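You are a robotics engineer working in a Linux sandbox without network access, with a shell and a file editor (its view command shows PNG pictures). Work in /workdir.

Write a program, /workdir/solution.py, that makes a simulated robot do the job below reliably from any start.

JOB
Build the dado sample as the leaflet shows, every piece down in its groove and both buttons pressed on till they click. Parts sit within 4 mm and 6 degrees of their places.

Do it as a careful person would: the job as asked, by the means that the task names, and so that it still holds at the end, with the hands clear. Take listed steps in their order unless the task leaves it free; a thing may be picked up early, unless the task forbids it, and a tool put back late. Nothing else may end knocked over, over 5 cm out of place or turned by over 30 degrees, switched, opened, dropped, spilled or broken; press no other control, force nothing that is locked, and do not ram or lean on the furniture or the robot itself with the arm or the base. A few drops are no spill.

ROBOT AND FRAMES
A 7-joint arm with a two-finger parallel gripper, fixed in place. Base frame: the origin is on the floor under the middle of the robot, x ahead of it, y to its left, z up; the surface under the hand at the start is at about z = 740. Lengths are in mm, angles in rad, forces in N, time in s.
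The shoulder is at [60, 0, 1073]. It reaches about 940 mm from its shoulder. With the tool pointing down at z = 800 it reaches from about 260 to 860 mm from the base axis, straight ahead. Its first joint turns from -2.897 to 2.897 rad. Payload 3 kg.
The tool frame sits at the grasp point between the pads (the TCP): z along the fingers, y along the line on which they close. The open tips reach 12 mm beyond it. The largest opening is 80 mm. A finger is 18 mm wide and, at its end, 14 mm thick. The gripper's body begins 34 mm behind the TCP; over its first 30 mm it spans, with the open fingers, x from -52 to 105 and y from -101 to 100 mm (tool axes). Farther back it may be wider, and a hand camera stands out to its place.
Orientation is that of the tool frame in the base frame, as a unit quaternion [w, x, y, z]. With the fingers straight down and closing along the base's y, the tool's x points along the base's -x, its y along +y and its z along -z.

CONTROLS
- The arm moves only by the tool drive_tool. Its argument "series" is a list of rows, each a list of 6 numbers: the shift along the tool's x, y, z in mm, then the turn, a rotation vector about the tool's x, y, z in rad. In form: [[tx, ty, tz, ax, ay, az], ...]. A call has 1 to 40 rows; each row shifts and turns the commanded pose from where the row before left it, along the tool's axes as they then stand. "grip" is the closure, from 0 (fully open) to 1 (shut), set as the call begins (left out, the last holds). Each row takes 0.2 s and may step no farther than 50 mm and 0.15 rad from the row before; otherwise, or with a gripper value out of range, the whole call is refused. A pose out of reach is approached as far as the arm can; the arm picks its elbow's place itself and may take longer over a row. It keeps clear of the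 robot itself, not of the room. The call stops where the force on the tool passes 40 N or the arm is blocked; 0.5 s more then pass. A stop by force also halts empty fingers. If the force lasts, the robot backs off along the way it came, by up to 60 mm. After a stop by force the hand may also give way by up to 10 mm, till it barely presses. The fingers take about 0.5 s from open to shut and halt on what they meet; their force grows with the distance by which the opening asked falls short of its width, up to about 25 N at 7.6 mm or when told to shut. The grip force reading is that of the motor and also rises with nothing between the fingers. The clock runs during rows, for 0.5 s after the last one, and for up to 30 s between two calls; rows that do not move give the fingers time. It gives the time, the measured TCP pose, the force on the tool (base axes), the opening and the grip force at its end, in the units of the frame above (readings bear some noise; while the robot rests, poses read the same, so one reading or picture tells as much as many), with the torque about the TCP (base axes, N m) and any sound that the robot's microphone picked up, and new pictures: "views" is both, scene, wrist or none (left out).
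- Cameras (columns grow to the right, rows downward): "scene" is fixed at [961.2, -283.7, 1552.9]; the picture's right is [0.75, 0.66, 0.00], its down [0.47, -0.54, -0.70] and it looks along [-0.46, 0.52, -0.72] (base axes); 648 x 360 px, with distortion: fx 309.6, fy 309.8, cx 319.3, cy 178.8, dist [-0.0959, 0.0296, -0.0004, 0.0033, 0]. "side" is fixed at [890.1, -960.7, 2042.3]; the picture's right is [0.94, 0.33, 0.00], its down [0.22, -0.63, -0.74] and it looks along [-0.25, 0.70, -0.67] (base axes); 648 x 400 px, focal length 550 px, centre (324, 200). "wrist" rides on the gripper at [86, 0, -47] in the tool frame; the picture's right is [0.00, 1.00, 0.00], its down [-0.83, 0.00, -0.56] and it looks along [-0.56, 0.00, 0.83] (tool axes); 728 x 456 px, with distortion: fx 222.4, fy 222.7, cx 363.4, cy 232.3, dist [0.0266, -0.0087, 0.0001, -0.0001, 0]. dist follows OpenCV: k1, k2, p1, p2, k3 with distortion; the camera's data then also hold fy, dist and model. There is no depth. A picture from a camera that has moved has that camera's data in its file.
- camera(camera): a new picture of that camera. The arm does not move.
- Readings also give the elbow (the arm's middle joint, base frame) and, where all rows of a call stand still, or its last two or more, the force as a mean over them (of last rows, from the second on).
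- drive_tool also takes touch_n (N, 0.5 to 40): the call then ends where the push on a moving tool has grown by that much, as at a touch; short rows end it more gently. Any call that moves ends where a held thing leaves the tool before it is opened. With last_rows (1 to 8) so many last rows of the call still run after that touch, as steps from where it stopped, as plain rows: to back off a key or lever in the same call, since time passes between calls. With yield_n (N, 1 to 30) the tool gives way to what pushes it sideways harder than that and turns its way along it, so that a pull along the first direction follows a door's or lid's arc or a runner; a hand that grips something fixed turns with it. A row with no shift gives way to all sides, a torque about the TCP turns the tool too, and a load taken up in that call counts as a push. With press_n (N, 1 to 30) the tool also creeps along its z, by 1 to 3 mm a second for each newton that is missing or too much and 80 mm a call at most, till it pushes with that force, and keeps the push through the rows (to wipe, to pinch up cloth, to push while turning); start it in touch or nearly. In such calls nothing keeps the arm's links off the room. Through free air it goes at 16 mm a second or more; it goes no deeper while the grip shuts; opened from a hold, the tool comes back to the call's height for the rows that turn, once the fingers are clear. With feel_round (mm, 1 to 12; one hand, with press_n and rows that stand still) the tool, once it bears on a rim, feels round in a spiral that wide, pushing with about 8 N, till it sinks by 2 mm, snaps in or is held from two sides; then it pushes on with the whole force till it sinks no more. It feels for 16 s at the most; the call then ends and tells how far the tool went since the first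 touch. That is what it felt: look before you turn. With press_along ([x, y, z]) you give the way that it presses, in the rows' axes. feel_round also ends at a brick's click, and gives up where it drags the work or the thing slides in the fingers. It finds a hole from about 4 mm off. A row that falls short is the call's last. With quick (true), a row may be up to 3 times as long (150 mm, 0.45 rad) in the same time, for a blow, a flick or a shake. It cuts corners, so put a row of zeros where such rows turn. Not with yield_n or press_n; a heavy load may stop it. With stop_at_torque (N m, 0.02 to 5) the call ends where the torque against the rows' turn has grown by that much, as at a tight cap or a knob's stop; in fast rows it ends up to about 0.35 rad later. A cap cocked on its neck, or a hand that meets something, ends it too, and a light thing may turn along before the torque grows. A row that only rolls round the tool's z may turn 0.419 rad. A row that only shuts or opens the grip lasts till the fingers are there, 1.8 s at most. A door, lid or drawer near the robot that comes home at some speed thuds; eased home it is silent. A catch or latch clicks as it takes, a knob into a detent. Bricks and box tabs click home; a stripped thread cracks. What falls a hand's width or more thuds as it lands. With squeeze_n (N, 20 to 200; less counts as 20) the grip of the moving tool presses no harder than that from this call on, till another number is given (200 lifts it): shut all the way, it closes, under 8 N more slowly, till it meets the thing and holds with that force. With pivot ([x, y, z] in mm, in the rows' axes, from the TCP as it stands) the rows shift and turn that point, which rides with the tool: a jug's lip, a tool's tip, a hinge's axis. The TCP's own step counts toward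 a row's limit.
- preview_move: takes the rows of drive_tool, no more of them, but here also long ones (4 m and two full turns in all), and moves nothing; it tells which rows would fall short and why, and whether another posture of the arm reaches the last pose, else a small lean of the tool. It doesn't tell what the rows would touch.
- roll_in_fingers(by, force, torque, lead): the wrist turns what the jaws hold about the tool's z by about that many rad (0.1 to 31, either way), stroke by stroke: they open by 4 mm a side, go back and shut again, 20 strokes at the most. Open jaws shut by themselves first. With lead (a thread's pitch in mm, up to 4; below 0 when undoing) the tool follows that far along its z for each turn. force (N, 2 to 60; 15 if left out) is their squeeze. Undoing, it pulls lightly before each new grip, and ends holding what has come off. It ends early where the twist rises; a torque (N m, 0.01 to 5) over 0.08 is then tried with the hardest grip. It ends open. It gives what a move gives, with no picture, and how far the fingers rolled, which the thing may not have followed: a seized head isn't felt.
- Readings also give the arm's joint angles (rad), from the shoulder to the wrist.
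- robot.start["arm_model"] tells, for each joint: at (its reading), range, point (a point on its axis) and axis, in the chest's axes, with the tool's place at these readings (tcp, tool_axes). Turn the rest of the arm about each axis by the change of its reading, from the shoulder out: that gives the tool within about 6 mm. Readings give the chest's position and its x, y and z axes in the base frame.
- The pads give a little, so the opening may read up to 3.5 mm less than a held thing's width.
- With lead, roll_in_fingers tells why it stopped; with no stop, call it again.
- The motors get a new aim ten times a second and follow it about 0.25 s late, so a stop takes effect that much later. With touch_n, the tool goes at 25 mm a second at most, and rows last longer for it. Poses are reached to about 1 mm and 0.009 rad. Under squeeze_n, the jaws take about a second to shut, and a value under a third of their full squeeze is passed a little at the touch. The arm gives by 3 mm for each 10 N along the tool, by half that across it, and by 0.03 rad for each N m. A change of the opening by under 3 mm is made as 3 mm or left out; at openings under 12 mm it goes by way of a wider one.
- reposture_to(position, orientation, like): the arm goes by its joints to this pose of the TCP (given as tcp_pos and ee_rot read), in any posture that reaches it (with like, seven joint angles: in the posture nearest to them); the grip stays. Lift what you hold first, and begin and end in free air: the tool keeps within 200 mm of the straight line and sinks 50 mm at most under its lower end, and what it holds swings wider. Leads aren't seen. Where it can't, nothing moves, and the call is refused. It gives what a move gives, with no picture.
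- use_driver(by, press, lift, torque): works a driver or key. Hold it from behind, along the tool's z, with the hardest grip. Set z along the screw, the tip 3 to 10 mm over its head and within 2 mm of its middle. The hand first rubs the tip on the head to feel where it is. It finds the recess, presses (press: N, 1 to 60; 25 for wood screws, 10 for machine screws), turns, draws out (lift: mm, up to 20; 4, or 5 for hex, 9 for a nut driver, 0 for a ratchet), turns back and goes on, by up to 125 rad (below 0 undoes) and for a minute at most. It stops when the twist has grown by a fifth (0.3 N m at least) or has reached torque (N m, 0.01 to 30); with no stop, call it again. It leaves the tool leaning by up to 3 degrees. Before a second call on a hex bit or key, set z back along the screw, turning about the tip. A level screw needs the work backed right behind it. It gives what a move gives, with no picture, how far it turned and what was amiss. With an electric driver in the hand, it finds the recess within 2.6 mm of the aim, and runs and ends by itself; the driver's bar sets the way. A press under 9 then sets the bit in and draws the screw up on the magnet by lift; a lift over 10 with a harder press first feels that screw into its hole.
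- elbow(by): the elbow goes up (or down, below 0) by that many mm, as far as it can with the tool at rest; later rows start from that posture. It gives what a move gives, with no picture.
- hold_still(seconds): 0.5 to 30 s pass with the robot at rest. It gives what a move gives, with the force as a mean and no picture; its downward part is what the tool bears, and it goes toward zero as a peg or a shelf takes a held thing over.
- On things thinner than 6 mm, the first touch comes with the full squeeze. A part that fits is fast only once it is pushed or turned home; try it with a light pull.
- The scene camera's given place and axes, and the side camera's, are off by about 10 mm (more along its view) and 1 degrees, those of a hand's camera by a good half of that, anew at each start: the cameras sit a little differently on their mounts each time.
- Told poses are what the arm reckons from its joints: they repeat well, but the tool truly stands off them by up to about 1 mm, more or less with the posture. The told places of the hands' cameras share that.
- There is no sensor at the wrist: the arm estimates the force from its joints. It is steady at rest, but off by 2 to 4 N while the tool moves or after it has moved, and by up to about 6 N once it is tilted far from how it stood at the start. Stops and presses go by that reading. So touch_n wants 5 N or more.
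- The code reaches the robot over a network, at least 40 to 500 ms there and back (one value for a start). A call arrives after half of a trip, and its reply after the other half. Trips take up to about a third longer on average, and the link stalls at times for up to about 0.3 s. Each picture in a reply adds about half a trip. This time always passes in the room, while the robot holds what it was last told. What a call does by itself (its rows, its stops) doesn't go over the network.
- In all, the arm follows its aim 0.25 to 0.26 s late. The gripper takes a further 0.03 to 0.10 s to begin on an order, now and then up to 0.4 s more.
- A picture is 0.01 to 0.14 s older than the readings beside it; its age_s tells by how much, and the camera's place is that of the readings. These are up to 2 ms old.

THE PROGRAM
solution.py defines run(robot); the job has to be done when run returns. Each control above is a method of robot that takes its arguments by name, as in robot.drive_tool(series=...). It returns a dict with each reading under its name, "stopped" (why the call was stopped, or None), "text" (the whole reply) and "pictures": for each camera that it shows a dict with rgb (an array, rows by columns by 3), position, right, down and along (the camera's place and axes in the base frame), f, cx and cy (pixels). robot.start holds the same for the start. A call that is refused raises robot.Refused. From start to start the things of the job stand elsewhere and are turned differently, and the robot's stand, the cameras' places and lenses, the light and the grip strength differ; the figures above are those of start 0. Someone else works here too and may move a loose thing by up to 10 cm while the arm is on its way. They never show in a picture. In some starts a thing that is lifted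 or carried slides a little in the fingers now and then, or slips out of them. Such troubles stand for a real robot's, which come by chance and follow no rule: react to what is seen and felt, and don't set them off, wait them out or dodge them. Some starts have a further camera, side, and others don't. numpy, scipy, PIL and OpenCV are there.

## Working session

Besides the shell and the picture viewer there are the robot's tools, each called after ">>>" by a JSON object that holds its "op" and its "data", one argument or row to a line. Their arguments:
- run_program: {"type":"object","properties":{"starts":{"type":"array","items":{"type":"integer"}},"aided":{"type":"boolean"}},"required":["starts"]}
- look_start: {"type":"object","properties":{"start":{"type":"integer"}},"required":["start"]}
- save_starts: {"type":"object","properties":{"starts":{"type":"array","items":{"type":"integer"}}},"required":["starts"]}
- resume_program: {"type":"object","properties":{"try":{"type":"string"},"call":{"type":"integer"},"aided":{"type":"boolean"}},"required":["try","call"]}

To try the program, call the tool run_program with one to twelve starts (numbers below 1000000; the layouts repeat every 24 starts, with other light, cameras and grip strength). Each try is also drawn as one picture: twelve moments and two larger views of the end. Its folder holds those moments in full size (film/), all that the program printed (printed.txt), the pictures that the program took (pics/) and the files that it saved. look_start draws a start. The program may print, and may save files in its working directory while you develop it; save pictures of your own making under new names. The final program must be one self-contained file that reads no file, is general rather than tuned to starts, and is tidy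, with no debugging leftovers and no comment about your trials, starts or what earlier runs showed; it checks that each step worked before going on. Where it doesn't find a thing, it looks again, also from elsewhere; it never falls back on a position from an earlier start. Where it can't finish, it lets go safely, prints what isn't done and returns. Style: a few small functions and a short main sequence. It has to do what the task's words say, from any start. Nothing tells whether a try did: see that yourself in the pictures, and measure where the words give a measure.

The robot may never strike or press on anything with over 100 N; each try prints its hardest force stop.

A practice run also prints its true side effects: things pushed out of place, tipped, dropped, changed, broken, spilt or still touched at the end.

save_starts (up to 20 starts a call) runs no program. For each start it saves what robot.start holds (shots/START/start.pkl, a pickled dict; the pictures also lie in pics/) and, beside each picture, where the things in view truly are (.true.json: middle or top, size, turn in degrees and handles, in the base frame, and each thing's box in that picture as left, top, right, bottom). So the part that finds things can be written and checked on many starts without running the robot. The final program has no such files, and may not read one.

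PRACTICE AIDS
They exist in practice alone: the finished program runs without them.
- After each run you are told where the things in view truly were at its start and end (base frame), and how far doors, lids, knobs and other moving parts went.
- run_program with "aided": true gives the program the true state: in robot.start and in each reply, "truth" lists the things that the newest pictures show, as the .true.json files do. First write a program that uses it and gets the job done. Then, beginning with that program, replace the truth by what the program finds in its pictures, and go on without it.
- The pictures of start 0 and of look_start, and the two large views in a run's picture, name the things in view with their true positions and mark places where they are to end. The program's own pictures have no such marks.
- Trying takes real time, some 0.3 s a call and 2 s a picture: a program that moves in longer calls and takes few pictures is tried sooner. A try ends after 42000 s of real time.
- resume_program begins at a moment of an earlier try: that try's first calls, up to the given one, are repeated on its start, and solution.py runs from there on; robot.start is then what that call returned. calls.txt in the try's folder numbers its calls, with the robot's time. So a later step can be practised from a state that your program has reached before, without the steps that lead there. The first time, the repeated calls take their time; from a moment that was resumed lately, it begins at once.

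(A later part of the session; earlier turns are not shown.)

```bash
cd /workdir && cat src/h_bench.py src/i_plan.py; cat build.sh tmain.py devlog.py
```

```text
# ---------------------------------------------------------------- what is on the table

LIKELY, SURE = 1.5, 2.2


def lattice(span, pitch):
    """A level grid of points over (x0, x1, y0, y1)."""
    x, y = np.meshgrid(np.arange(span[0], span[1], pitch), np.arange(span[2], span[3], pitch))
    return np.stack([x, y, 0.0 * x], -1)


class Part:
    """A part with its pose, the pictures that show it there, and whether these were taken from close by."""

    def __init__(self, kind, pose=None):
        self.kind, self.pose, self.seated, self.pictures, self.checked = kind, pose, False, [], False

    @property
    def body(self):
        return self.kind.shape, self.pose

    @property
    def middle(self):
        return apply(self.pose, self.kind.shape.middle)

    @property
    def boxes(self):
        return self.kind.shape.bulk.at(self.pose).grown(6 * (self.kind is LEAFLET))


class Bench:
    """The kit, the leaflet and the parts, as far as they have been found."""

    def __init__(self, kit, pictures):
        self.kit, self.base, self.parts = kit, kit, []
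        board = apply(kit, lattice(BOARD_SPAN, 20).reshape(-1, 3))
        colours = np.concatenate([sample(p.smooth, px[seen]) for p in pictures for px, seen in [p.project(board)]])
        self.board_colour = np.median(colours[colours.sum(1) > np.median(colours.sum(1))], 0)

    def loose(self, *but):
        return [p for p in self.parts if p.pose is not None and p.kind is not LEAFLET and not p.seated and p not in but]

    def solids(self, *but):
        """Colours and boxes of all that is known."""
        fixed = [("blue", Boxes.of([TABLE_SPAN])), ("board", BOARD.solid), ("wood", FITTINGS.bulk.take(FITTINGS.bulk.c[:, 2] > 0))]
        return [(colour, boxes.at(self.kit)) for colour, boxes in fixed] + [("wood", BASE.solid.at(self.base))] + [
            (p.kind.colour, p.boxes) for p in self.parts if p not in but and p.pose is not None]

    def boxes(self, *but):
        return Boxes.join(boxes for _, boxes in self.solids(*but))

    def register(self, picture, near_base):
        """The correction to a picture's place that the kit's edges in it call for. The base lies loose and is followed."""
        seated = [part for part in self.parts if part.seated]
        view = picture, [(FITTINGS, self.kit)], [(BASE, self.base), *(part.body for part in seated)], self.boxes()
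        merit, common, own = register(*view, 1e-3, (4, 3, 2, 1.5))
        if near_base:
            wide = register(*view, 1.5, (8, 6, 4, 3, 2, 1.5, 1.5))
            merit, common, own = wide if wide[0] > max(0.15, merit - 0.02) else (merit, common, own)
        self.merit = merit  # DEV
        self.base = own @ self.base
        for part in seated:
            part.pose = own @ part.pose
        return inv(common)

    def spots(self, kind):
        """Points over which such a thing may be: the leaflet stands behind the board, and no part under it."""
        spots = lattice((*TABLE_SPAN[:2], 130, 400) if kind is LEAFLET else (*TABLE_SPAN[:3], 280), 6)
        spots = apply(self.kit, spots.reshape(-1, 3))
        for part in self.parts:
            if part.kind is LEAFLET and kind is not LEAFLET and part.pose is not None:
                x, y, _ = apply(inv(part.pose @ frame(rot=LEAFLET.faces[0].T)), spots).T
                spots = spots[(np.abs(x) > 225) | (y < 0)]
        return spots


def ground(boxes, points):
    """The height of what lies under each point."""
    start, way = boxes.local(points * (1, 1, 0) + 2000 * Z), 1e-9 - boxes.R[:, 2]
    enter, leave = (-start / way - boxes.h / np.abs(way)).max(2), (-start / way + boxes.h / np.abs(way)).min(2)
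    return np.where(enter < leave, 2000 - enter, TABLE_Z).max(1)


def ramp(value, zero, one):
    return np.clip((value - zero) / (one - zero), 0, 1)


def colour_classes(picture, board_colour):
    """How much each pixel looks like each colour, judged against the board's so that the light drops out."""
    r, g, b = np.moveaxis(np.log((picture.smooth + 8) / (board_colour + 8)).astype(np.float32), 2, 0)
    cool, light = b - r, (r + g + b) / 3
    green = g - r - cool / 3
    blue = ramp(cool - np.maximum(light, 0), 0.38, 0.48) * ramp(green, 0.2, 0.14)
    pale = ramp(np.abs(green), 0.09, 0.05) * (1 - blue) * ramp(light, -1.4, -1.0)
    return {"blue": blue, "paper": pale, "cream": pale, "white": pale * ramp(cool, 0.1, 0.25) * ramp(light, -0.6, -0.3),
            "green": np.maximum(ramp(green, 0.04, 0.1) * ramp(light, 0.1, -0.2) * (1 - blue),
                                ramp(green, -0.03, 0.04) * ramp(light, -0.8, -1.1)),
            "red": ramp(green, -0.05, -0.1) * ramp(light, -0.2, -0.5)}


def edge_field(picture, mask):
    """Edge strength with the doubled angle of the edge's normal within a mask, spread over a few pixels."""
    dx, dy = (cv2.Sobel(picture.smooth, cv2.CV_32F, *order) / 8 for order in ((1, 0), (0, 1)))
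    field = np.dstack([(dx * dx - dy * dy).sum(2), (2 * dx * dy).sum(2)])
    faint = (0.05 * picture.smooth.mean(2) + 3) ** 2
    return cv2.GaussianBlur(field * (mask / (np.linalg.norm(field, axis=2) + faint))[..., None], (0, 0), 1.5)


def straight_edges(picture, mask):
    """The eye and the rays through both ends of each straight edge that lies mostly within the mask."""
    lines = cv2.createLineSegmentDetector().detect(cv2.cvtColor(picture.rgb, cv2.COLOR_RGB2GRAY))[0]
    ends = np.zeros((1, 2, 2)) if lines is None else lines.reshape(-1, 2, 2).astype(float)
    along = np.einsum("kj,nji->nki", np.linspace((0.9, 0.1), (0.1, 0.9), 7), ends)
    rows = np.concatenate([np.tile(picture.pose[:3, 3], (len(ends), 1, 1)), picture.rays(ends)], 1)
    return rows[sample(mask.astype(np.float32), along).mean(1) > 0.6]


class Clues:
    """What some pictures say for and against a part standing somewhere, beside all that is known."""

    def __init__(self, bench, part, pictures, *ignored):
        self.shape, self.pictures, self.views, self.lines = part.kind.shape, pictures, [], []
        solids, colour = bench.solids(part, *ignored), part.kind.colour
        for picture in pictures:
            depth, number = picture.render(Boxes.join([boxes for _, boxes in solids] + [picture.blockers]))
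            names = np.array([name for name, boxes in solids for _ in boxes.c] + ["?"] * (len(picture.blockers.c) + 1))
            classes, printed = colour_classes(picture, bench.board_colour), (names == "paper")[number // 3]
            alike = np.isin(names, ("?", colour, "wood") + ("board",) * (colour == "cream"))[number // 3]
            merit = np.where(alike, 0.2 + 0.5 * classes["white"] * (colour == "cream"), 1)
            plain = (ndimage.maximum_filter(number, 4) == ndimage.minimum_filter(number, 4)) & ~printed
            merit = (classes[colour] * (1 + merit) - 1).astype(np.float32)
            self.views.append((picture, depth * ~printed, merit, edge_field(picture, plain)))
            self.lines.append(straight_edges(picture, plain & (number >= 0) & ndimage.maximum_filter(classes[colour] > 0.5, 5)))
        self.rng = np.random.default_rng(len(pictures))
        inside = self.rng.uniform(self.shape.low, self.shape.high, (2000, 3))
        self.inside = inside[self.shape.bulk.depth(inside) < -0.5][:32]
        odds = self.shape.crease * (np.abs(self.shape.ways) @ self.shape.size) ** -0.4
        self.rim = self.rng.choice(len(odds), 90, p=odds / odds.sum())

    @staticmethod
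    def _in_sight(picture, depth, points):
        px, seen = picture.project(points)
        column, row = np.moveaxis(px.astype(int) * seen[..., None], -1, 0)
        to_eye = picture.pose[:3, 3].astype(points.dtype) - points
        return px, seen & (np.einsum("...i,...i", to_eye, to_eye) < (depth[row, column] + 3) ** 2), to_eye

    def colour(self, points):
        """From -1 (the wrong colour in all pictures, or in none of them) to 1 for each point."""
        total, count = 0, 0
        for picture, depth, merit, _ in self.views:
            px, seen, _ = self._in_sight(picture, depth, points)
            total, count = total + seen * sample(merit, px), count + seen
        return np.where(count > 0, total / (0.8 * count + 0.2 * len(self.views)), -1)

    def edges(self, R, middles, rim):
        """How well these edge points lie on edges that nothing known accounts for."""
        shape, total, count = self.shape, 0, 0
        offsets, ways, *faces = ((v[rim] @ R.transpose(0, 2, 1)).astype(np.float32) for v in (
            shape.points - shape.middle, shape.ways, shape.face_a, shape.face_b))
        points = offsets + middles[:, None].astype(np.float32)
        for picture, depth, _, field in self.views:
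            px, seen, to_eye = self._in_sight(picture, depth, points)
            seen &= np.maximum(*(np.einsum("...i,...i", face, to_eye) for face in faces)) > 0
            (u, v), (c, s) = (np.moveaxis(a, 2, 0) for a in (picture.project(points + ways)[0] - px, sample(field, px)))
            total += (seen * (c * (v * v - u * u) - 2 * s * u * v) / (u * u + v * v + 1e-6)).mean(1)
            count += seen.mean(1)
        return total / (0.8 * count + 0.12 * len(self.views))

    def score(self, R, middles, share=1.0):
        """How well the part would fit with these turns and middles, judged by a share of its points."""
        inside = (self.inside[:int(32 * share)] - self.shape.middle) @ R.transpose(0, 2, 1) + middles[:, None]
        return self.colour(inside.astype(np.float32)).mean(1) + 3 * self.edges(R, middles, self.rim[:int(90 * share)])


def yawed(angles, R):
    return Rotation.from_rotvec(np.outer(angles, Z)).as_matrix() @ R


def guesses_by_colour(bench, part, clues, spots, count):
    """Random resting poses (turns and middles) over those spots where the part's colour is seen."""
    faces, under = np.array(part.kind.faces), ground(bench.boxes(part), spots)
    middles = np.concatenate([np.c_[spots[:, :2], under + height] for height in np.abs(faces[:, 2]) @ part.kind.shape.size / 2])
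    odds = np.exp(5 * clues.colour(middles))
    drawn = clues.rng.choice(len(middles), count, p=odds / odds.sum())
    return yawed(clues.rng.uniform(0, 2 * np.pi, count), faces[drawn // len(spots)]), middles[drawn]


def guesses_by_lines(bench, part, clues, spots, count):
    """Random resting poses over the spots that put one of the part's edges on a straight edge in a picture."""
    shape, rng, lines = part.kind.shape, clues.rng, np.concatenate(clues.lines)
    if not len(lines):
        return np.zeros((0, 3, 3)), np.zeros((0, 3))
    odds = np.linalg.norm(lines[:, 1] - lines[:, 2], axis=1) ** 1.5
    eye, first, last = lines[rng.choice(len(lines), count, p=odds / odds.sum())].transpose(1, 0, 2)
    R, k = rng.choice(part.kind.faces, count), rng.choice(np.flatnonzero(shape.crease), count)
    way, normal = np.einsum("nij,nj->ni", R, shape.ways[k]), np.cross(first, last)
    yaw = np.arctan2(normal[:, 0], -normal[:, 1]) - np.arctan2(way[:, 1], way[:, 0]) + np.pi * rng.integers(2, size=count)
    R = yawed(np.where(np.abs(way[:, 2]) < 0.9, yaw, rng.uniform(0, 2 * np.pi, count)), R)
    offset = np.einsum("nij,nj->ni", R, shape.points[k] - shape.middle)
    z = bench.kit[2, 3] - BOARD_THICK * rng.integers(2, size=count) + np.abs(R[:, 2]) @ shape.size / 2
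    ray = first + (last - first) * rng.uniform(0, 1, (count, 1))
    middles = eye + ray * ((z + offset[:, 2] - eye[:, 2]) / ray[:, 2])[:, None] - offset
    over = cKDTree(spots[:, :2]).query(middles[:, :2], distance_upper_bound=10)[0] < 10
    return R[over], middles[over]


def candidates(bench, part, clues, spots):
    """The likeliest poses of a part that rests over one of the spots, bred from random ones."""
    shape, rng = part.kind.shape, clues.rng
    R, middles = map(np.concatenate, zip(guesses_by_colour(bench, part, clues, spots, 12000),
                                         guesses_by_lines(bench, part, clues, spots, 24000)))
    unlikely = (part.kind is LEAFLET) * (R[:, :, 0] @ bench.kit[:3, 0] < 0.85)
    best = np.argsort(9 * unlikely - clues.score(R, middles, 0.2))[:2000]
    R, middles = R[best], middles[best]
    score, size = clues.score(R, middles), shape.size / 2
    for keep, step in ((150, 4), (80, 3), (60, 3), (40, 2), (30, 1.5), (20, 1)):
        parents = np.repeat(fittest(middles, score, keep), 8)
        turn = rng.normal(0, step / np.sqrt((size ** 2).sum() - size ** 2), (len(parents), 3))
        shift = R[parents] @ rng.normal(0, step * (0.5 + size / 50), (len(parents), 3))[..., None]
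        young = R[parents] @ Rotation.from_rotvec(turn).as_matrix(), middles[parents] + shift[..., 0] * (1, 1, 0.6)
        R, middles = np.concatenate([R, young[0]]), np.concatenate([middles, young[1]])
        score = np.r_[score, clues.score(*young)]
    return [frame(middles[k], R[k]) @ frame(-shape.middle) for k in fittest(middles, score, 4, 1)]


def fittest(middles, score, count, crowd=8):
    """The best, but no more than a crowd of them close together."""
    chosen = []
    for k in np.argsort(-score):
        if (np.abs(middles[chosen] - middles[k]).max(1) < 25).sum() < crowd:
            chosen.append(k)
        if len(chosen) == count:
            break
    return chosen


def levelled(shape, faces, pose, boxes):
    """The nearest pose in which the shape rests flat on the boxes, or None if that is far off."""
    up = max((face[2] for face in faces), key=lambda up: up @ pose[2, :3])
    lean, middle = np.cross(pose[:3, :3] @ up, Z), apply(pose, shape.middle)
    lean *= np.arcsin(np.linalg.norm(lean)) / (np.linalg.norm(lean) + 1e-9)
    flat = frame(middle, lean) @ frame(rot=pose[:3, :3]) @ frame(-shape.middle)
    drop = apply(flat, shape.corners)[:, 2].min() - ground(boxes, middle[None])[0]
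    return shifted(flat, -drop * Z) if np.linalg.norm(lean) * shape.size.min() < 9 and abs(drop) < 7 else None


def shown(shape, pose, pictures, hiders):
    """How well the shape's edges show in the pictures: about 0.2 by chance and 0.6 where it is."""
    weights = support([(shape, pose)], pictures, hiders)
    return weights.sum() / (len(weights) + 30)


def fitted(bench, part, pose, pictures, reaches):
    """How well the part shows once laid on the pictures' edges, and its pose then: flat, if that does about as well."""
    shape, hiders = part.kind.shape, bench.boxes(part)

    def laid(pose, spread):
        pose = align([(shape, pose)], pictures, hiders, frame(apply(pose, shape.middle)), spread, reaches) @ pose
        return shown(shape, pose, pictures, hiders), pose
    merit, free = laid(pose, (5, 5, 5, 0.1, 0.1, 0.1))
    uneven = np.ptp(ground(hiders, apply(free, shape.corners))) > 1
    flats = [levelled(shape, part.kind.faces, T, hiders) for T in (pose, free)]
    fits = [laid(flat, (5, 5, 0.2, 2e-4, 2e-4, 0.1)) for flat in flats if flat is not None]
    return max([((0.9 if uneven else 0.75) * merit, free), *fits], key=lambda fit: fit[0])


def ways_round(bench, part, pose, pictures):
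    """The best of the fits of the part turned each way in which it fills about the same room; upright, if in doubt."""
    fits = [fitted(bench, part, pose @ flip, pictures, (5, 3, 2, 1.5)) for flip in part.kind.flips]
    return max(fits, key=lambda fit: fit[0] * (1.1 if fit[1][2, 2] > 0.9 else 1))


def judged(bench, part, pose, clues):
    """How sure it is that the part is near this pose (about 1 for a chance likeness, 3 for the part), and its best pose."""
    shape = part.kind.shape
    slides = np.outer(np.linspace(-0.4, 0.4, 81), shape.size * (shape.size == shape.size.max()))
    pose = fitted(bench, part, pose, clues.pictures, (8, 6, 4, 3, 2))[1]
    scores = clues.score(np.tile(pose[:3, :3], (len(slides), 1, 1)), apply(pose, shape.middle + slides))
    merit, pose = ways_round(bench, part, pose @ frame(slides[scores.argmax()]), clues.pictures)
    overlap = min(0, 2 + shape.bulk.at(pose).gap(bench.boxes(part)))
    return clues.score(pose[None, :3, :3], apply(pose, shape.middle[None]))[0] + 2 * merit + 0.2 * overlap, pose


def search(bench, part, pictures, spots, rounds):
    """How sure the part's likeliest pose is, and that pose: where it is thought to be, or else over one of the spots."""
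    clues = Clues(bench, part, pictures)
    found = [] if part.pose is None else [judged(bench, part, part.pose, clues)]
    for _ in range(rounds):
        if any(sure > SURE for sure, _ in found) or not len(spots):
            break
        for pose in candidates(bench, part, clues, spots):
            found.append(judged(bench, part, pose, clues))
            spots = spots[np.abs(spots - apply(pose, part.kind.shape.middle))[:, :2].max(1) > 25]
    return max(found, key=lambda one: one[0])


def in_hand(bench, part, picture):
    """How well a held part shows, its pose, and whether it has slid or swung between the pads away from part.pose."""
    shape, tool, hiders, fits = part.kind.shape, picture.tool, bench.boxes(part), []
    clues = Clues(bench, part, [picture], *(p for p in bench.parts if p.kind is LEAFLET))
    size = clues.rng.choice((0.2, 1, 1), (9000, 1))
    pitch = Rotation.from_rotvec(clues.rng.normal(0, 0.13 * size) * tool[:3, 1]).as_matrix()
    shift = (clues.rng.normal(0, 5, (9000, 3)) * (1, 0, 1) * clues.rng.permutation(size)) @ tool[:3, :3].T
    R, middles = pitch @ part.pose[:3, :3], pitch @ (part.middle - tool[:3, 3]) + tool[:3, 3] + shift
    best = np.argsort(-clues.score(R, middles, 0.5))[:400]
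    best = best[fittest(middles[best] * 10, clues.score(R[best], middles[best]), 8, 2)]
    for pose in [part.pose] + [frame(middles[k], R[k]) @ frame(-shape.middle) for k in best]:
        loosely = 1 if pose is part.pose else 3
        spread = (0.7 * loosely, 0.2, loosely, 0.002, 0.006 * loosely, 0.002)
        pose = align([(shape, pose)], [picture], hiders, tool, spread, (8, 6, 4, 4, 3, 3, 2, 1.5)) @ pose
        slide, merit = inv(tool) @ pose @ inv(part.pose) @ tool, shown(shape, pose, [picture], hiders)
        doubt = min(0.15, 0.01 * (slide[0, 3] ** 2 + (slide[2, 3] / 1.5) ** 2 + (slide[0, 2] / 0.012) ** 2))
        fits.append((merit - doubt + 0.1 * clues.score(pose[None, :3, :3], apply(pose, shape.middle[None]))[0], merit, pose, doubt > 0.1))
    return max(fits, key=lambda fit: fit[0])[1:]


# ---------------------------------------------------------------- how to get a part to a place

PAD_AHEAD = 3.0
LEANS = (0, 10, 20, 35, 45, 55, 70, 80)
FINGER_GAPS = (10.0, 6.0, 4.0, 2.5)
ROBOT_FOOT = Boxes.of([(-150, 200, -150, 150, 0, 1250)])
WORK_ROOM = Boxes.of(both_ends((25, 290, -200, -55, -20, 200)))
Hold = namedtuple("Hold", "tool width cost")  # the tool's pose in the part's frame and the width between the pads
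Effort = namedtuple("Effort", "cost blockers room", defaults=([], NOTHING))
Move = namedtuple("Move", "like hold place last blockers room")


@functools.cache
def holds_of(kind):
    shape, found = kind.shape, []
    for axis in np.flatnonzero(shape.size < 60)[:1 if kind.round else 3]:
        spots = [(shape.middle[k],) if k == axis else values for k, values in enumerate(kind.spots)]
        for ranked, side, quarter, angle in itertools.product(itertools.product(*map(enumerate, spots)), (1, -1), range(4), LEANS):
            (ranks, spot), y, z = zip(*ranked), side * np.eye(3)[axis], np.eye(3)[axis - 1]
            tool = frame(spot, np.c_[np.cross(y, z), y, z]) @ turned(Y, 90 * quarter + angle) @ frame(-PAD_AHEAD * Z)
            end_in_sight = abs(spot[0]) < 20 or min(spot[0] * tool[0, [0, 2]]) > -1
            if end_in_sight and PALM.at(tool).gap(shape.bulk) > 2.5:
                found.append(Hold(tool, shape.size[axis], 0.1 * sum(ranks)))
    return found


def room_for(tool, width, obstacles):
    """The widest opening that leaves the fingers as much room outside as inside, and the hand's clearance then."""
    gaps = [hand_boxes(width + 2 * gap).at(tool).gap(obstacles, 12) for gap in FINGER_GAPS]
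    best = np.argmax(np.minimum(gaps, FINGER_GAPS) + 0.01 * np.array(gaps))
    return width + 2 * FINGER_GAPS[best], gaps[best]


def rests_for(bench, part, keep_clear):
    """Poses in which the part can be put down for a while, on flat ground and out of the way, each with a cost."""
    shape, pitch, rests = part.kind.shape, 8, []
    grid = apply(bench.kit, lattice((-540, 540, -270, 70), pitch))
    spots, level = grid.reshape(-1, 3), bench.kit[2, 3] + 1
    spots[:, 2] = ground(Boxes.join([bench.boxes(part), keep_clear]), spots)
    cost = np.maximum(130 - pitch * ndimage.distance_transform_edt(grid[..., 2] < level + 50), 0).ravel() / 60
    cost += np.maximum(np.abs(np.linalg.norm(spots[:, :2], axis=1) - 540) - 100, 0) / 100
    cost += 1.5 * (WORK_ROOM.at(bench.kit).depth(spots) < 0) + np.where(spots[:, 2] < level, 0, np.inf)
    shelf = [(0, apply(p.pose, (x, -2, 18))) for p in bench.parts for x in (-70, 70)
             if p.kind is CHAIR_RAIL and p.seated and part.kind is BUTTON]
    for face, yaw in itertools.product(part.kind.faces, range(0, 360, 30)):
        R, lift = turned(Z, yaw)[:3, :3] @ face, np.abs(face[2]) @ shape.size / 2
        footprint = (np.abs(lattice((-200, 201, -200, 201), pitch) @ R) < shape.size / 2 + 12).all(2).astype(np.uint8)
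        flat = cv2.morphologyEx(grid[..., 2], cv2.MORPH_GRADIENT, footprint, borderValue=0).ravel() < 1
        free = np.flatnonzero(flat & np.isfinite(cost))
        for price, spot in [(cost[k], spots[k]) for k in free[fittest(spots[free] / 4, -cost[free], 4, 1)]] + shelf:
            rests.append((frame(spot + lift * Z, bench.kit[:3, :3] @ R) @ frame(-shape.middle), price))
    return rests


def cheapest_way(cost, first, last):
    """The cheapest chain (place, hold), (next place, same hold), ... of up to four moves from a first place to a last."""
    reach, trail = [np.where(first, 0, np.inf)], []
    for _ in range(4):
        picked = reach[-1][:, None] + cost
        placed = picked.min(0) + cost + 3
        trail.append((picked.argmin(0), placed.argmin(1)))
        reach.append(placed.min(1))
    totals = np.where(last, reach[1:], np.inf)
    moves, place = np.unravel_index(totals.argmin(), totals.shape)
    way = []
    for origin, hold in trail[moves::-1] if np.isfinite(totals.min()) else ():
        way = [(origin[hold[place]], hold[place]), (place, hold[place])] + way
        place = origin[hold[place]]
    return way


class Planner:
    """Finds how to bring a part to one of some goals, by way of rests and with loose parts moved aside if need be."""

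    def __init__(self, joints, bench, part, movable):
        self.joints, self.bench, self.part, self.holds = joints, bench, part, holds_of(part.kind)
        self.movable = {other: other.boxes.grown(2.5 * (other.kind.shape.size[2] > 55)) for other in movable}
        self.fixed = Boxes.join([bench.boxes(part, *movable), ROBOT_FOOT])

    def leanings(self, place):
        """For each hold, how far the hand leans and the part's weight twists it; infinite where it is under the table."""
        tools = place @ np.array([hold.tool for hold in self.holds])
        lowest = (tools[:, 2, :3] @ hand_boxes(30).corners().T).min(1) + tools[:, 2, 3]
        lean, tilt = np.arccos(np.clip(-tools[:, 2, 2], -1, 1)), np.abs(tools[:, 2, 1])
        lever = np.linalg.norm((tools[:, :3, 3] - apply(place, self.part.kind.shape.middle))[:, :2], axis=1)
        return np.where(((lowest > TABLE_Z) | (tilt > 0.1)) & (lean < 1.6) & (tilt < 0.65),
                        lean + 2 * tilt + lever / 40 + [hold.cost for hold in self.holds], np.inf)

    def effort(self, place, hold):
        """How awkward this hold is there (infinite: can't be done), the loose parts in its way, and the room it takes."""
        tool = place @ hold.tool
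        if room_for(tool, hold.width, self.fixed)[1] < 1.2:
            return Effort(np.inf)
        low = self.joints.posture(tool)
        strain = np.inf if low is None else max(map(self.joints.strain, (low, self.joints.posture(shifted(tool, 120 * Z)))))
        if strain > 2 or self.joints.links(low).gap(self.fixed) < 10:
            return Effort(np.inf)
        room = Boxes.join([hand_boxes(hold.width + 2 * FINGER_GAPS[-1]).at(tool).grown(0.5), self.joints.links(low).grown(8)])
        blockers = [other for other, boxes in self.movable.items() if room.gap(boxes) < 0]
        staying = Boxes.join([self.fixed, *(boxes for other, boxes in self.movable.items() if other not in blockers)])
        tight = max(0, 3 / (room_for(tool, hold.width, staying)[1] + 0.5) - 0.5)
        return Effort(tight + max(0, strain - 0.25) + 4 * len(blockers), blockers, room)

    def first_move(self, goals, rests):
        """The first move of the best way, if there is one, given (pose, cost) of the goals and of the rests."""
        alike, known = self.part.kind.alike, {}
        places, prices = zip(*[(self.part.pose @ like, 0) for like in alike], *goals, *rests)
        cost = np.array([self.leanings(place) + price for place, price in zip(places, prices)])
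        index = np.arange(len(places)) - len(alike)
        while len(known) < 6000:
            way = cheapest_way(cost, index < 0, (index >= 0) & (index < len(goals)))
            for place, hold in sorted(set(way) - set(known)):
                known[place, hold] = self.effort(places[place], self.holds[hold])
                cost[place, hold] += known[place, hold].cost
                if known[place, hold].cost:
                    break
            else:
                efforts = [known[stop] for stop in way]
                return way and Move(alike[way[0][0]], self.holds[way[0][1]], places[way[1][0]], len(way) == 2,
                                    sum((e.blockers for e in efforts), []), Boxes.join(e.room for e in efforts))

    def rest_for(self, hold, rests):
        """The best of the rests that can be reached with this hold, if any."""
        self.holds = [hold]
        rests = sorted(((self.leanings(place)[0] + price, place) for place, price in rests), key=lambda rest: rest[0])
        return next((place for cost, place in rests if cost < np.inf and self.effort(place, hold).cost < np.inf), None)
#!/bin/bash
# usage: build.sh main.py [more.py]  -> solution.py
cd /workdir; cat src/a_geom.py src/b_shapes.py src/b2_kit.py src/b3_parts.py src/c_arm.py src/e_vision.py src/f_find.py src/g_arm.py $(ls src/h_*.py src/i_*.py src/j_*.py 2>/dev/null) "$@" > solution.py; python -m py_compile solution.py


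def run(robot):
    builder = Builder(robot)
    try:
        builder.take_stock()
        for n, step in enumerate(STEPS):
            if not builder.fit(*step):
                print('RESULT failed at', n, step[0].name)
                break
        else:
            print('RESULT done')
    finally:
        SAVE()


import pickle, time
np.set_printoptions(suppress=True, precision=1, linewidth=250)
import builtins, io
RECORD, T0, TEXT = [], time.time(), io.StringIO()


def print(*a, **k):
    builtins.print(*a, file=TEXT)
    if 'file' not in k:
        builtins.print(*a)


def delta(A, B):
    e = inv(A) @ B
    return '[%.1f %.1f %.1f|%.0f %.0f %.0f]' % (*e[:3, 3], *rotvec(e) * 1000)


def where(b, kind, T):
    T = inv(b.bench.kit) @ T
    return '@(%.0f,%.0f,%.0f) tilt %.0f yaw %.0f' % (*apply(T, kind.shape.middle), np.degrees(np.arccos(np.clip(T[2, 2], -1, 1))), bearing_of(T[:3, 0]))


def plan_words(b, part, m):
    a, c, o = part.pose @ m.like @ m.hold.tool, m.place @ m.hold.tool, b.bench.boxes(part)
    la, lc = (np.degrees(np.arccos(np.clip(-T[2, 2], -1, 1))) * np.sign(T[2, 0] + 1e-3) for T in (a, c))
    return 'lean %.0f/%.0f gap %.1f/%.1f at %s w%.0f' % (la, lc, room_for(a, m.hold.width, o)[1], room_for(c, m.hold.width, o)[1], m.hold.tool[:3, 3].round(), m.hold.width) + (
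        '' if m.last else ' VIA') + ' ' + where(b, part.kind, m.place) + (' BLOCKED by ' + ','.join(p.kind.name[:4] for p in m.blockers) if m.blockers else '')


def snapshot(b):
    return dict(kit=b.bench.kit, base=b.bench.base, board=b.bench.board_colour, parts=[(p.kind.name, p.pose, p.seated) for p in b.bench.parts], mount=b.arm.mount,
                drift=b.arm.drift, grasp=b.grasp, held=b.bench.parts.index(b.held) if b.held else None, q=b.arm.reply['joint angles'], t=b.arm.reply['t'])


def LOG(b, tag, picture, part, *words):
    for p in [] if picture is None else picture if isinstance(picture, list) else [picture]:
        d = {k: v for k, v in p.__dict__.items() if k not in ('smooth', 'blockers', 'rgb')}
        d['blockers'] = (p.blockers.c, p.blockers.R, p.blockers.h)
        d['png'] = cv2.imencode('.png', p.rgb)[1].tobytes()
        RECORD.append(dict(tag=tag, picture=d, part=b.bench.parts.index(part) if part else None, **snapshot(b)))
    print('%4.0f %4.0f' % (time.time() - T0, b.arm.reply['t']), '#%d' % (len(RECORD) - 1) if picture is not None else '  ', tag, part.kind.name[:5] if part else '', *words, file=TEXT)


def SAVE():
    pickle.dump(RECORD, open('rec.pkl', 'wb'))
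    open('log.txt', 'w').write(TEXT.getvalue())
```

>>> {"op": "run_program", "data": {
  "starts": [0,2,3,4]
}}

```text
start 0: the program ran to its end; ended at 622 s after 396 calls; force stops 9, the hardest at 61 N; side effects: none; picture: runs/021_start0/film.png
truly, at the start (base frame, mm): beadboard middle [251.0, 414.0, 813.0], turned -45.0 degrees; beadboard middle [294.0, 456.0, 813.0], turned -45.0 degrees; beadboard middle [336.0, 498.0, 813.0], turned -45.0 degrees; beadboard middle [378.0, 541.0, 813.0], turned -45.0 degrees; fluted post middle [381.0, 647.0, 841.0], turned 50.0 degrees; plinth block middle [209.0, 475.0, 783.0], turned 130.0 degrees; beadboard middle [626.0, 39.0, 813.0], turned -45.0 degrees; beadboard middle [668.0, 81.0, 813.0], turned -45.0 degrees; beadboard middle [711.0, 124.0, 813.0], turned -45.0 degrees; beadboard middle [753.0, 166.0, 813.0], turned -45.0 degrees; fluted post middle [792.0, 270.0, 829.0], turned 122.0 degrees; plinth block middle [845.0, 173.0, 783.0], turned 131.0 degrees; skirting board middle [515.0, 303.0, 776.0], turned -45.0 degrees; shoe moulding middle [484.0, 271.0, 761.0], turned -45.0 degrees; grooved top rail middle [450.0, 237.0, 766.0], turned -45.0 degrees; chair rail middle [408.0, 196.0, 761.0], turned -45.0 degrees
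truly, at the end (base frame, mm): beadboard middle [251.0, 414.0, 813.0], turned -45.0 degrees; beadboard middle [294.0, 456.0, 813.0], turned -45.0 degrees; beadboard middle [685.0, -86.0, 813.0], turned -45.0 degrees; beadboard middle [378.0, 541.0, 813.0], turned -45.0 degrees; fluted post middle [470.0, 478.0, 849.0], turned -45.0 degrees; plinth block middle [69.0, 586.0, 771.0], turned -105.0 degrees; beadboard middle [626.0, 39.0, 813.0], turned -45.0 degrees; beadboard middle [668.0, 81.0, 813.0], turned -45.0 degrees; beadboard middle [711.0, 124.0, 813.0], turned -45.0 degrees; beadboard middle [753.0, 166.0, 813.0], turned -45.0 degrees; fluted post middle [690.0, 257.0, 849.0], turned -44.0 degrees; plinth block middle [845.0, 173.0, 783.0], turned 131.0 degrees; skirting board middle [568.0, 356.0, 801.0], turned -45.0 degrees; shoe moulding middle [555.0, 344.0, 786.0], turned -45.0 degrees; grooved top rail middle [450.0, 237.0, 766.0], turned -45.0 degrees; chair rail middle [408.0, 196.0, 761.0], turned -45.0 degrees
Trying again: stopped in row 4: the force on the tool passed its limit at 54 N (the readings are from after the stop); the commanded pose is now the measured one
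Trying again: there is no way to look at the plinth block
Trying again: there is no way to look at the plinth block
Trying again: there is no way to look at the plinth block
Trying again: there is no way to look at the plinth block
RESULT failed at 4 plinth block

start 2: the program ran to its end; ended at 677 s after 388 calls; force stops 1, the hardest at 75 N; side effects: dado block1 on the floor; picture: runs/021_start2/film.png
truly, at the start (base frame, mm): beadboard middle [216.0, 449.0, 813.0], turned -45.0 degrees; beadboard middle [258.0, 491.0, 813.0], turned -45.0 degrees; beadboard middle [301.0, 534.0, 813.0], turned -45.0 degrees; beadboard middle [343.0, 576.0, 813.0], turned -45.0 degrees; fluted post middle [291.0, 727.0, 841.0], turned 168.0 degrees; plinth block middle [150.0, 519.0, 783.0], turned -43.0 degrees; beadboard middle [590.0, 74.0, 813.0], turned -45.0 degrees; beadboard middle [633.0, 117.0, 813.0], turned -45.0 degrees; beadboard middle [675.0, 159.0, 813.0], turned -45.0 degrees; beadboard middle [718.0, 202.0, 813.0], turned -45.0 degrees; fluted post middle [871.0, 133.0, 841.0], turned -128.0 degrees; plinth block middle [655.0, -47.0, 783.0], turned 105.0 degrees; skirting board middle [479.0, 338.0, 776.0], turned -45.0 degrees; shoe moulding middle [448.0, 307.0, 761.0], turned -45.0 degrees; grooved top rail middle [414.0, 273.0, 766.0], turned -45.0 degrees; chair rail middle [373.0, 231.0, 761.0], turned -45.0 degrees
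truly, at the end (base frame, mm): beadboard middle [215.0, 449.0, 813.0], turned -45.0 degrees; beadboard middle [257.0, 492.0, 813.0], turned -45.0 degrees; beadboard middle [758.0, 46.0, 813.0], turned 45.0 degrees; beadboard middle [342.0, 577.0, 813.0], turned -45.0 degrees; fluted post middle [393.0, 541.0, 849.0], turned 135.0 degrees; plinth block middle [374.0, 522.0, 803.0], turned 135.0 degrees; beadboard middle [590.0, 75.0, 813.0], turned -45.0 degrees; beadboard middle [632.0, 117.0, 813.0], turned -45.0 degrees; beadboard middle [5.0, 604.0, 801.0], turned 45.0 degrees; beadboard middle [717.0, 202.0, 813.0], turned -45.0 degrees; fluted post middle [614.0, 322.0, 849.0], turned -44.0 degrees; plinth block middle [105.0, 316.0, 8.0], turned 154.0 degrees; skirting board middle [493.0, 420.0, 796.0], turned -45.0 degrees; shoe moulding middle [480.0, 408.0, 786.0], turned -45.0 degrees; grooved top rail middle [414.0, 273.0, 766.0], turned -45.0 degrees; chair rail middle [372.0, 232.0, 761.0], turned -45.0 degrees
Trying again: stopped in row 3: the force on the tool passed its limit at 75 N (the readings are from after the stop); the commanded pose is now the measured one
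Trying again: there is no way to look at the plinth block
Trying again: there is no way to look at the plinth block
Trying again: there is no way to look at the plinth block
Trying again: there is no way to look at the plinth block
RESULT failed at 5 plinth block

start 3: the program ran to its end; ended at 706 s after 309 calls; force stops 0; side effects: none; picture: runs/021_start3/film.png
truly, at the start (base frame, mm): beadboard middle [216.0, 449.0, 813.0], turned -45.0 degrees; beadboard middle [258.0, 491.0, 813.0], turned -45.0 degrees; beadboard middle [301.0, 534.0, 813.0], turned -45.0 degrees; beadboard middle [343.0, 576.0, 813.0], turned -45.0 degrees; fluted post middle [151.0, 504.0, 841.0], turned 94.0 degrees; plinth block middle [402.0, 624.0, 783.0], turned -144.0 degrees; beadboard middle [590.0, 74.0, 813.0], turned -45.0 degrees; beadboard middle [633.0, 117.0, 813.0], turned -45.0 degrees; beadboard middle [675.0, 159.0, 813.0], turned -45.0 degrees; beadboard middle [718.0, 202.0, 813.0], turned -45.0 degrees; fluted post middle [791.0, 200.0, 841.0], turned 27.0 degrees; plinth block middle [584.0, 173.0, 783.0], turned 33.0 degrees; skirting board middle [479.0, 338.0, 776.0], turned -45.0 degrees; shoe moulding middle [448.0, 307.0, 761.0], turned -45.0 degrees; grooved top rail middle [414.0, 273.0, 766.0], turned -45.0 degrees; chair rail middle [373.0, 231.0, 761.0], turned -45.0 degrees
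truly, at the end (base frame, mm): beadboard middle [216.0, 449.0, 813.0], turned -45.0 degrees; beadboard middle [258.0, 491.0, 813.0], turned -45.0 degrees; beadboard middle [649.0, -53.0, 813.0], turned -45.0 degrees; beadboard middle [343.0, 576.0, 813.0], turned -45.0 degrees; fluted post middle [434.0, 513.0, 849.0], turned -45.0 degrees; plinth block middle [415.0, 494.0, 803.0], turned -45.0 degrees; beadboard middle [590.0, 74.0, 813.0], turned -45.0 degrees; beadboard middle [633.0, 117.0, 813.0], turned -45.0 degrees; beadboard middle [639.0, 14.0, 813.0], turned 45.0 degrees; beadboard middle [718.0, 202.0, 813.0], turned -45.0 degrees; fluted post middle [655.0, 293.0, 849.0], turned 135.0 degrees; plinth block middle [584.0, 173.0, 783.0], turned 33.0 degrees; skirting board middle [533.0, 391.0, 796.0], turned -45.0 degrees; shoe moulding middle [520.0, 379.0, 786.0], turned -45.0 degrees; grooved top rail middle [414.0, 273.0, 766.0], turned -45.0 degrees; chair rail middle [373.0, 231.0, 761.0], turned -45.0 degrees
Trying again: there is no way to take the plinth block
Trying again: there is no way to take the plinth block
Trying again: there is no way to look at the plinth block
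Trying again: there is no way to look at the plinth block
Trying again: there is no way to look at the plinth block
RESULT failed at 5 plinth block

start 4: the program ran to its end; ended at 784 s after 467 calls; force stops 0; side effects: none; picture: runs/021_start4/film.png
truly, at the start (base frame, mm): beadboard middle [357.0, 449.0, 813.0], turned -45.0 degrees; beadboard middle [400.0, 491.0, 813.0], turned -45.0 degrees; beadboard middle [442.0, 534.0, 813.0], turned -45.0 degrees; beadboard middle [484.0, 576.0, 813.0], turned -45.0 degrees; fluted post middle [250.0, 737.0, 758.0], turned -47.0 degrees; plinth block middle [310.0, 507.0, 783.0], turned 56.0 degrees; beadboard middle [732.0, 74.0, 813.0], turned -45.0 degrees; beadboard middle [774.0, 117.0, 813.0], turned -45.0 degrees; beadboard middle [817.0, 159.0, 813.0], turned -45.0 degrees; beadboard middle [859.0, 202.0, 813.0], turned -45.0 degrees; fluted post middle [753.0, 207.0, 841.0], turned 82.0 degrees; plinth block middle [725.0, 144.0, 783.0], turned 13.0 degrees; skirting board middle [621.0, 338.0, 776.0], turned -45.0 degrees; shoe moulding middle [590.0, 307.0, 761.0], turned -45.0 degrees; grooved top rail middle [556.0, 273.0, 766.0], turned -45.0 degrees; chair rail middle [514.0, 231.0, 761.0], turned -45.0 degrees
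truly, at the end (base frame, mm): beadboard middle [357.0, 449.0, 813.0], turned -45.0 degrees; beadboard middle [400.0, 492.0, 813.0], turned -45.0 degrees; beadboard middle [594.0, 283.0, 813.0], turned -45.0 degrees; beadboard middle [485.0, 577.0, 813.0], turned -45.0 degrees; fluted post middle [795.0, 301.0, 849.0], turned 125.0 degrees; plinth block middle [587.0, 550.0, 813.0], turned -45.0 degrees; beadboard middle [732.0, 74.0, 813.0], turned -45.0 degrees; beadboard middle [774.0, 117.0, 813.0], turned -45.0 degrees; beadboard middle [817.0, 159.0, 813.0], turned -45.0 degrees; beadboard middle [859.0, 202.0, 813.0], turned -45.0 degrees; fluted post middle [619.0, 558.0, 849.0], turned -55.0 degrees; plinth block middle [725.0, 144.0, 783.0], turned 13.0 degrees; skirting board middle [693.0, 420.0, 796.0], turned -55.0 degrees; shoe moulding middle [679.0, 410.0, 786.0], turned -55.0 degrees; grooved top rail middle [556.0, 273.0, 766.0], turned -45.0 degrees; chair rail middle [514.0, 231.0, 761.0], turned -45.0 degrees
Trying again: stopped in row 7: the held thing left the tool; the commanded pose is now the measured one
Trying again: the plinth block doesn't sit in its place
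Trying again: there is no way to look at the plinth block
Trying again: there is no way to look at the plinth block
Trying again: there is no way to look at the plinth block
Trying again: there is no way to look at the plinth block
RESULT failed at 4 plinth block
```

```bash
cd /workdir && for s in 0 2; do echo "== $s"; grep -n "" runs/021_start$s/log.txt | sed -n '14,200p' | cut -c1-190 | awk 'NR>28' ; done
```

```text
== 0
42: 263  245 #25 held skirt 0.29 [0.2 -0.2 0.3|-0 -2 -1]  base 0.30 [-0.9 -0.4 0.0|0 -0 -2]
43: 263  245    peck skirt 10 (0.0, 0.5, 0) [-0.1 0.2 12.5|1 0 2] -> [0.9 0.9 1.6|-1 -14 0] 3.4 True
44: 268  248 #26 after skirt 0.33 [0.3 -0.1 1.6|2 -19 3]
45: 269  248    plan post lean 0/0 gap 12.0/12.0 at [  0.   0. 147.] w36 @(-157,-0,97) tilt 0 yaw -0
46: 276  261 #27 hover post 0.57 0.43 [0.0 -0.1 0.1|0 0 -3]
47: 280  270    down post [0.2 0.2 0.1|-3 -3 3] None 55.8
48: 283  272    grip post [0.3 -0.2 -0.6|3 -4 3] 35.7 25.0
49: 310  289 #28 held post 0.63 [-0.3 -0.0 -0.7|-2 -0 0]  base 0.41 [0.4 -0.3 0.0|0 -0 -1]
50: 351  306    peck post 22 (0, 0, 0) [5.5 9.9 44.9|88 -103 -1] -> [5.2 11.2 44.8|92 -104 -1] 46.8 True
51: 372  317    peck post 22 (0.0, 0.5, 0) [-0.0 0.4 24.5|0 -6 2] -> [-0.1 0.6 19.7|0 -6 -0] 19.8 True
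52: 375  318 #29 held post 0.56 [-0.0 0.0 -3.8|-4 -12 1]  base 0.39 [0.4 -0.5 0.0|0 -0 0]
53: 390  329    peck post 22 (0.0, -0.5, 0) [-0.1 -0.4 25.0|-4 1 -0] -> [-0.3 -0.7 22.7|-4 1 -0] 22.7 True
54: 393  330 #30 held post 0.62 [-0.1 0.0 -3.8|-4 -14 0]  base 0.38 [0.4 -0.5 0.0|0 -0 -1]
55: 401  335    peck post 22 (0.7, 0.0, 0) [0.7 0.1 24.8|3 1 1] -> [0.1 0.1 20.5|-1 3 1] 20.5 True
56: 404  336 #31 held post 0.42 [-0.2 0.0 0.0|-1 -11 -0]  base 0.39 [0.5 -0.4 0.0|0 -0 -1]
57: 422  350    peck post 22 (-0.7, 0.0, 0) [-0.8 -0.1 24.4|1 -2 2] -> [-0.4 0.3 -2.5|1 -2 2] -2.5 False
58: 427  353 #32 after post 0.39 [-0.4 0.2 -2.4|4 4 -0]
59: 427  353    plan post lean 0/0 gap 12.0/12.0 at [  0.  -0. 147.] w36 @(156,-0,97) tilt 0 yaw -0
60: 431  359 #33 hover post 0.65 0.53 [-0.3 -0.1 -0.1|-0 -0 -6]
61: 435  368    down post [-0.1 0.6 -0.2|-2 2 2] None 55.8
62: 437  369    grip post [0.5 0.4 -0.1|-4 -6 2] 35.7 24.4
63: 457  382 #34 held post 0.59 [2.2 0.0 0.2|4 2 -0]  base 0.25 [-0.3 0.2 0.0|0 0 2]
64: 470  392    peck post 22 (0, 0, 0) [-0.1 -0.1 24.2|2 -2 1] -> [0.0 0.4 0.9|0 -1 1] 0.9 True
65: 474  394 #35 after post 0.60 [-0.3 -0.1 0.5|-3 -1 4]
66: 486  413 #38 locate plint 3.0 @(-338,-186,31) tilt 0 yaw 174 moved 0.3
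67: 522  413    plan plint lean 35/35 gap 12.0/12.0 at [ 2.  0. 54.] w16 VIA @(-516,-246,20) tilt 0 yaw -120 BLOCKED by bead
68: 523  413    plan beadb lean 0/0 gap 12.0/12.0 at [  0.  -0. 115.] w40 @(396,-246,61) tilt 0 yaw -0
69: 539  448 #39 hover beadb 0.60 0.60 [-0.2 1.2 -0.0|0 0 -2]
70: 544  459    down beadb [-0.1 -0.3 0.1|-1 0 -3] None 60.9
71: 547  460    grip beadb [-0.1 -0.3 -0.1|-1 0 -3] 40.5 25.2
72: 559  469 #40 held beadb 0.63 [-0.7 -0.1 -0.4|1 11 0]  base 0.02 [-0.9 0.2 0.0|0 0 3]
73: 565  474    floor beadb [0.5 0.2 0.2|-0 0 0] True
74: 574  476    plan plint lean 35/35 gap 12.0/12.0 at [ 2.  0. 54.] w16 @(-157,-27,51) tilt 0 yaw -0
75: 582  490 #41 hover plint 0.58 0.60 [-0.0 0.2 0.1|-0 0 6]
76: 585  497    down plint [-0.2 -0.1 -0.1|-2 -3 6] None 35.7
77: 586  498    grip plint [-0.1 -0.1 -0.2|-2 -3 6] 16.0 24.8
78:Trying again: stopped in row 4: the force on the tool passed its limit at 54 N (the readings are from after the stop); the commanded pose is now the measured one
79: 614  523 #42 held plint 0.58 [1.1 -0.0 -0.3|1 -6 0]  base 0.00 [-0.9 0.2 0.0|0 0 3]
80: 620  529    floor plint [0.4 -0.0 -0.0|1 4 -4] True
81: 630  544 #43 locate plint -6.6 @(-530,-227,-3) tilt 90 yaw 97 moved 34.2
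82: 673  597    sought plint -10.2 @(-533,-216,5) tilt 90 yaw 133
83:Trying again: there is no way to look at the plinth block
84:Trying again: there is no way to look at the plinth block
85:Trying again: there is no way to look at the plinth block
86:Trying again: there is no way to look at the plinth block
87:RESULT failed at 4 plinth block
== 2
42: 296  213    plan post lean -20/-20 gap 12.0/12.0 at [  1.   0. 147.] w30 @(156,0,97) tilt 0 yaw 0
43: 302  223 #21 hover post 0.56 0.57 [-0.0 0.1 -0.1|0 0 -0]
44: 307  233    down post [-0.5 -0.1 0.0|-2 1 -3] None 49.6
45: 309  234    grip post [-0.5 -0.1 -0.1|-4 -0 -2] 29.5 29.5
46: 319  243 #22 held post 0.51 [-0.7 -0.0 0.3|3 -4 -1]  base 0.25 [-0.1 -1.0 0.0|0 0 4]
47: 329  252    peck post 22 (0, 0, 0) [-0.1 0.1 24.8|0 6 0] -> [0.3 1.6 20.7|3 3 0] 20.7 True
48: 332  253 #23 held post 0.49 [-0.9 -0.0 0.3|2 -6 -1]  base 0.25 [-0.5 -0.1 0.0|0 0 -2]
49: 338  258    peck post 22 (0.0, 0.5, 0) [-0.1 0.3 24.3|-2 -2 -3] -> [-0.5 1.4 19.6|6 1 -0] 19.7 True
50: 340  259 #24 held post 0.46 [-0.9 -0.0 0.3|3 -7 -1]  base 0.24 [-0.3 0.1 0.0|0 0 -4]
51: 360  279    peck post 22 (0.0, -0.5, 0) [-0.2 -0.5 24.5|-3 4 1] -> [-0.1 0.4 0.5|-3 -0 3] 0.6 True
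52: 364  282 #25 after post 0.55 [0.0 -0.0 0.2|-1 -1 3]
53: 379  305 #28 locate plint 3.3 @(-361,-197,31) tilt 0 yaw -179 moved 0.5
54: 408  305    plan plint lean 10/10 gap 10.6/12.0 at [-1.  0. 55.] w16 VIA @(-516,-246,19) tilt 0 yaw 120 BLOCKED by bead
55: 409  305    plan beadb lean 0/-0 gap 12.0/12.0 at [  0.   0. 115.] w40 @(404,-102,61) tilt 0 yaw 90
56: 426  342 #29 hover beadb 0.47 0.47 [-0.5 -0.0 -0.0|-0 1 9]
57: 428  347    down beadb [-0.4 0.0 0.4|5 -1 2] None 60.6
58: 431  349    grip beadb [-0.5 -0.2 0.4|1 -3 2] 40.6 29.9
59: 452  364 #30 held beadb 0.60 [-0.3 -0.1 0.7|2 11 -0]  base 0.00 [-0.5 -0.0 0.0|0 0 -2]
60: 466  375    floor beadb [0.5 -0.2 -0.3|-4 -0 4] True
61: 497  378    plan plint lean 10/10 gap 10.6/12.0 at [-1.  0. 55.] w16 VIA @(-516,-246,19) tilt 0 yaw 120
62: 513  411 #31 hover plint 0.52 0.38 [-0.1 -0.1 0.1|0 0 -0]
63: 516  416    down plint [-0.1 0.2 0.0|-3 4 -1] None 35.6
64: 517  418    grip plint [0.2 0.1 -0.1|-0 -4 1] 15.4 30.0
65: 537  434 #32 held plint 0.48 [0.3 -0.0 0.3|-0 7 -0]  base 0.00 [-0.5 -0.0 0.0|0 0 -2]
66: 545  444    floor plint [0.5 0.1 0.3|-2 -3 -5] True
67: 560  446    plan plint lean -35/-35 gap 12.0/2.1 at [ 0. -9. 54.] w31 @(-157,-27,51) tilt 0 yaw -0
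68: 569  466 #33 hover plint 0.48 0.48 [-2.1 -0.3 -0.1|3 3 -37]
69: 572  472    down plint [0.7 0.0 0.1|-3 -1 2] None 51.4
70: 573  474    grip plint [0.7 -0.1 0.1|-3 -1 2] 30.4 29.8
71: 586  487 #34 held plint 0.42 [1.0 -0.0 -1.2|0 3 -0]  base 0.27 [-0.1 0.2 0.0|0 0 -1]
72: 605  507    peck plint 10 (0, 0, 0) [0.1 0.1 12.2|2 1 1] -> [0.4 -0.2 -0.1|2 1 1] -0.0 True
73: 608  510 #35 after plint 0.53 [-0.2 -0.2 0.3|4 1 1]
74: 622  531 #38 locate plint 3.1 @(396,-240,31) tilt 0 yaw -30 moved 0.3
75: 643  531    plan plint lean -35/-35 gap 11.0/-14.1 at [ 0. -6. 54.] w31 @(155,-26,51) tilt 3 yaw 0 BLOCKED by bead
76: 643  531    plan beadb lean 0/0 gap 12.0/12.0 at [  0.  -0. 115.] w40 @(-524,-238,49) tilt 0 yaw 90
77: 655  558 #39 hover beadb 0.58 0.65 [0.4 2.7 -0.9|11 -4 -0]
78: 660  567    down beadb [-0.5 -0.2 0.1|4 1 -0] None 60.1
79: 663  568    grip beadb [-0.5 -0.1 0.2|4 1 -0] 40.6 29.4
80: 678  580 #40 held beadb 0.48 [-0.2 0.1 -0.8|-2 20 0]  base 0.00 [-0.3 0.5 -0.0|0 0 1]
81: 685  586    floor beadb [0.0 0.2 0.1|-6 2 3] True
82: 688  589    plan plint lean 0/-3 gap 8.5/10.3 at [-0.  0. 55.] w16 @(155,-26,51) tilt 3 yaw 0
83: 694  600 #41 hover plint 0.34 0.28 [0.1 0.1 0.3|-0 -0 -18]
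84: 697  606    down plint [0.0 -0.1 -0.1|-3 -3 -2] None 35.6
85: 698  606    grip plint [0.2 0.2 -0.4|8 1 3] 15.4 29.6
86:Trying again: stopped in row 3: the force on the tool passed its limit at 75 N (the readings are from after the stop); the commanded pose is now the measured one
87: 737  645 #44 locate plint 2.3 @(-205,-34,42) tilt 1 yaw -180 moved 107.8
88: 750  662 #47 locate plint 2.0 @(-29,-27,53) tilt 155 yaw 176 moved 176.6
89:Trying again: there is no way to look at the plinth block
90:Trying again: there is no way to look at the plinth block
91:Trying again: there is no way to look at the plinth block
92:Trying again: there is no way to look at the plinth block
93:RESULT failed at 5 plinth block
```

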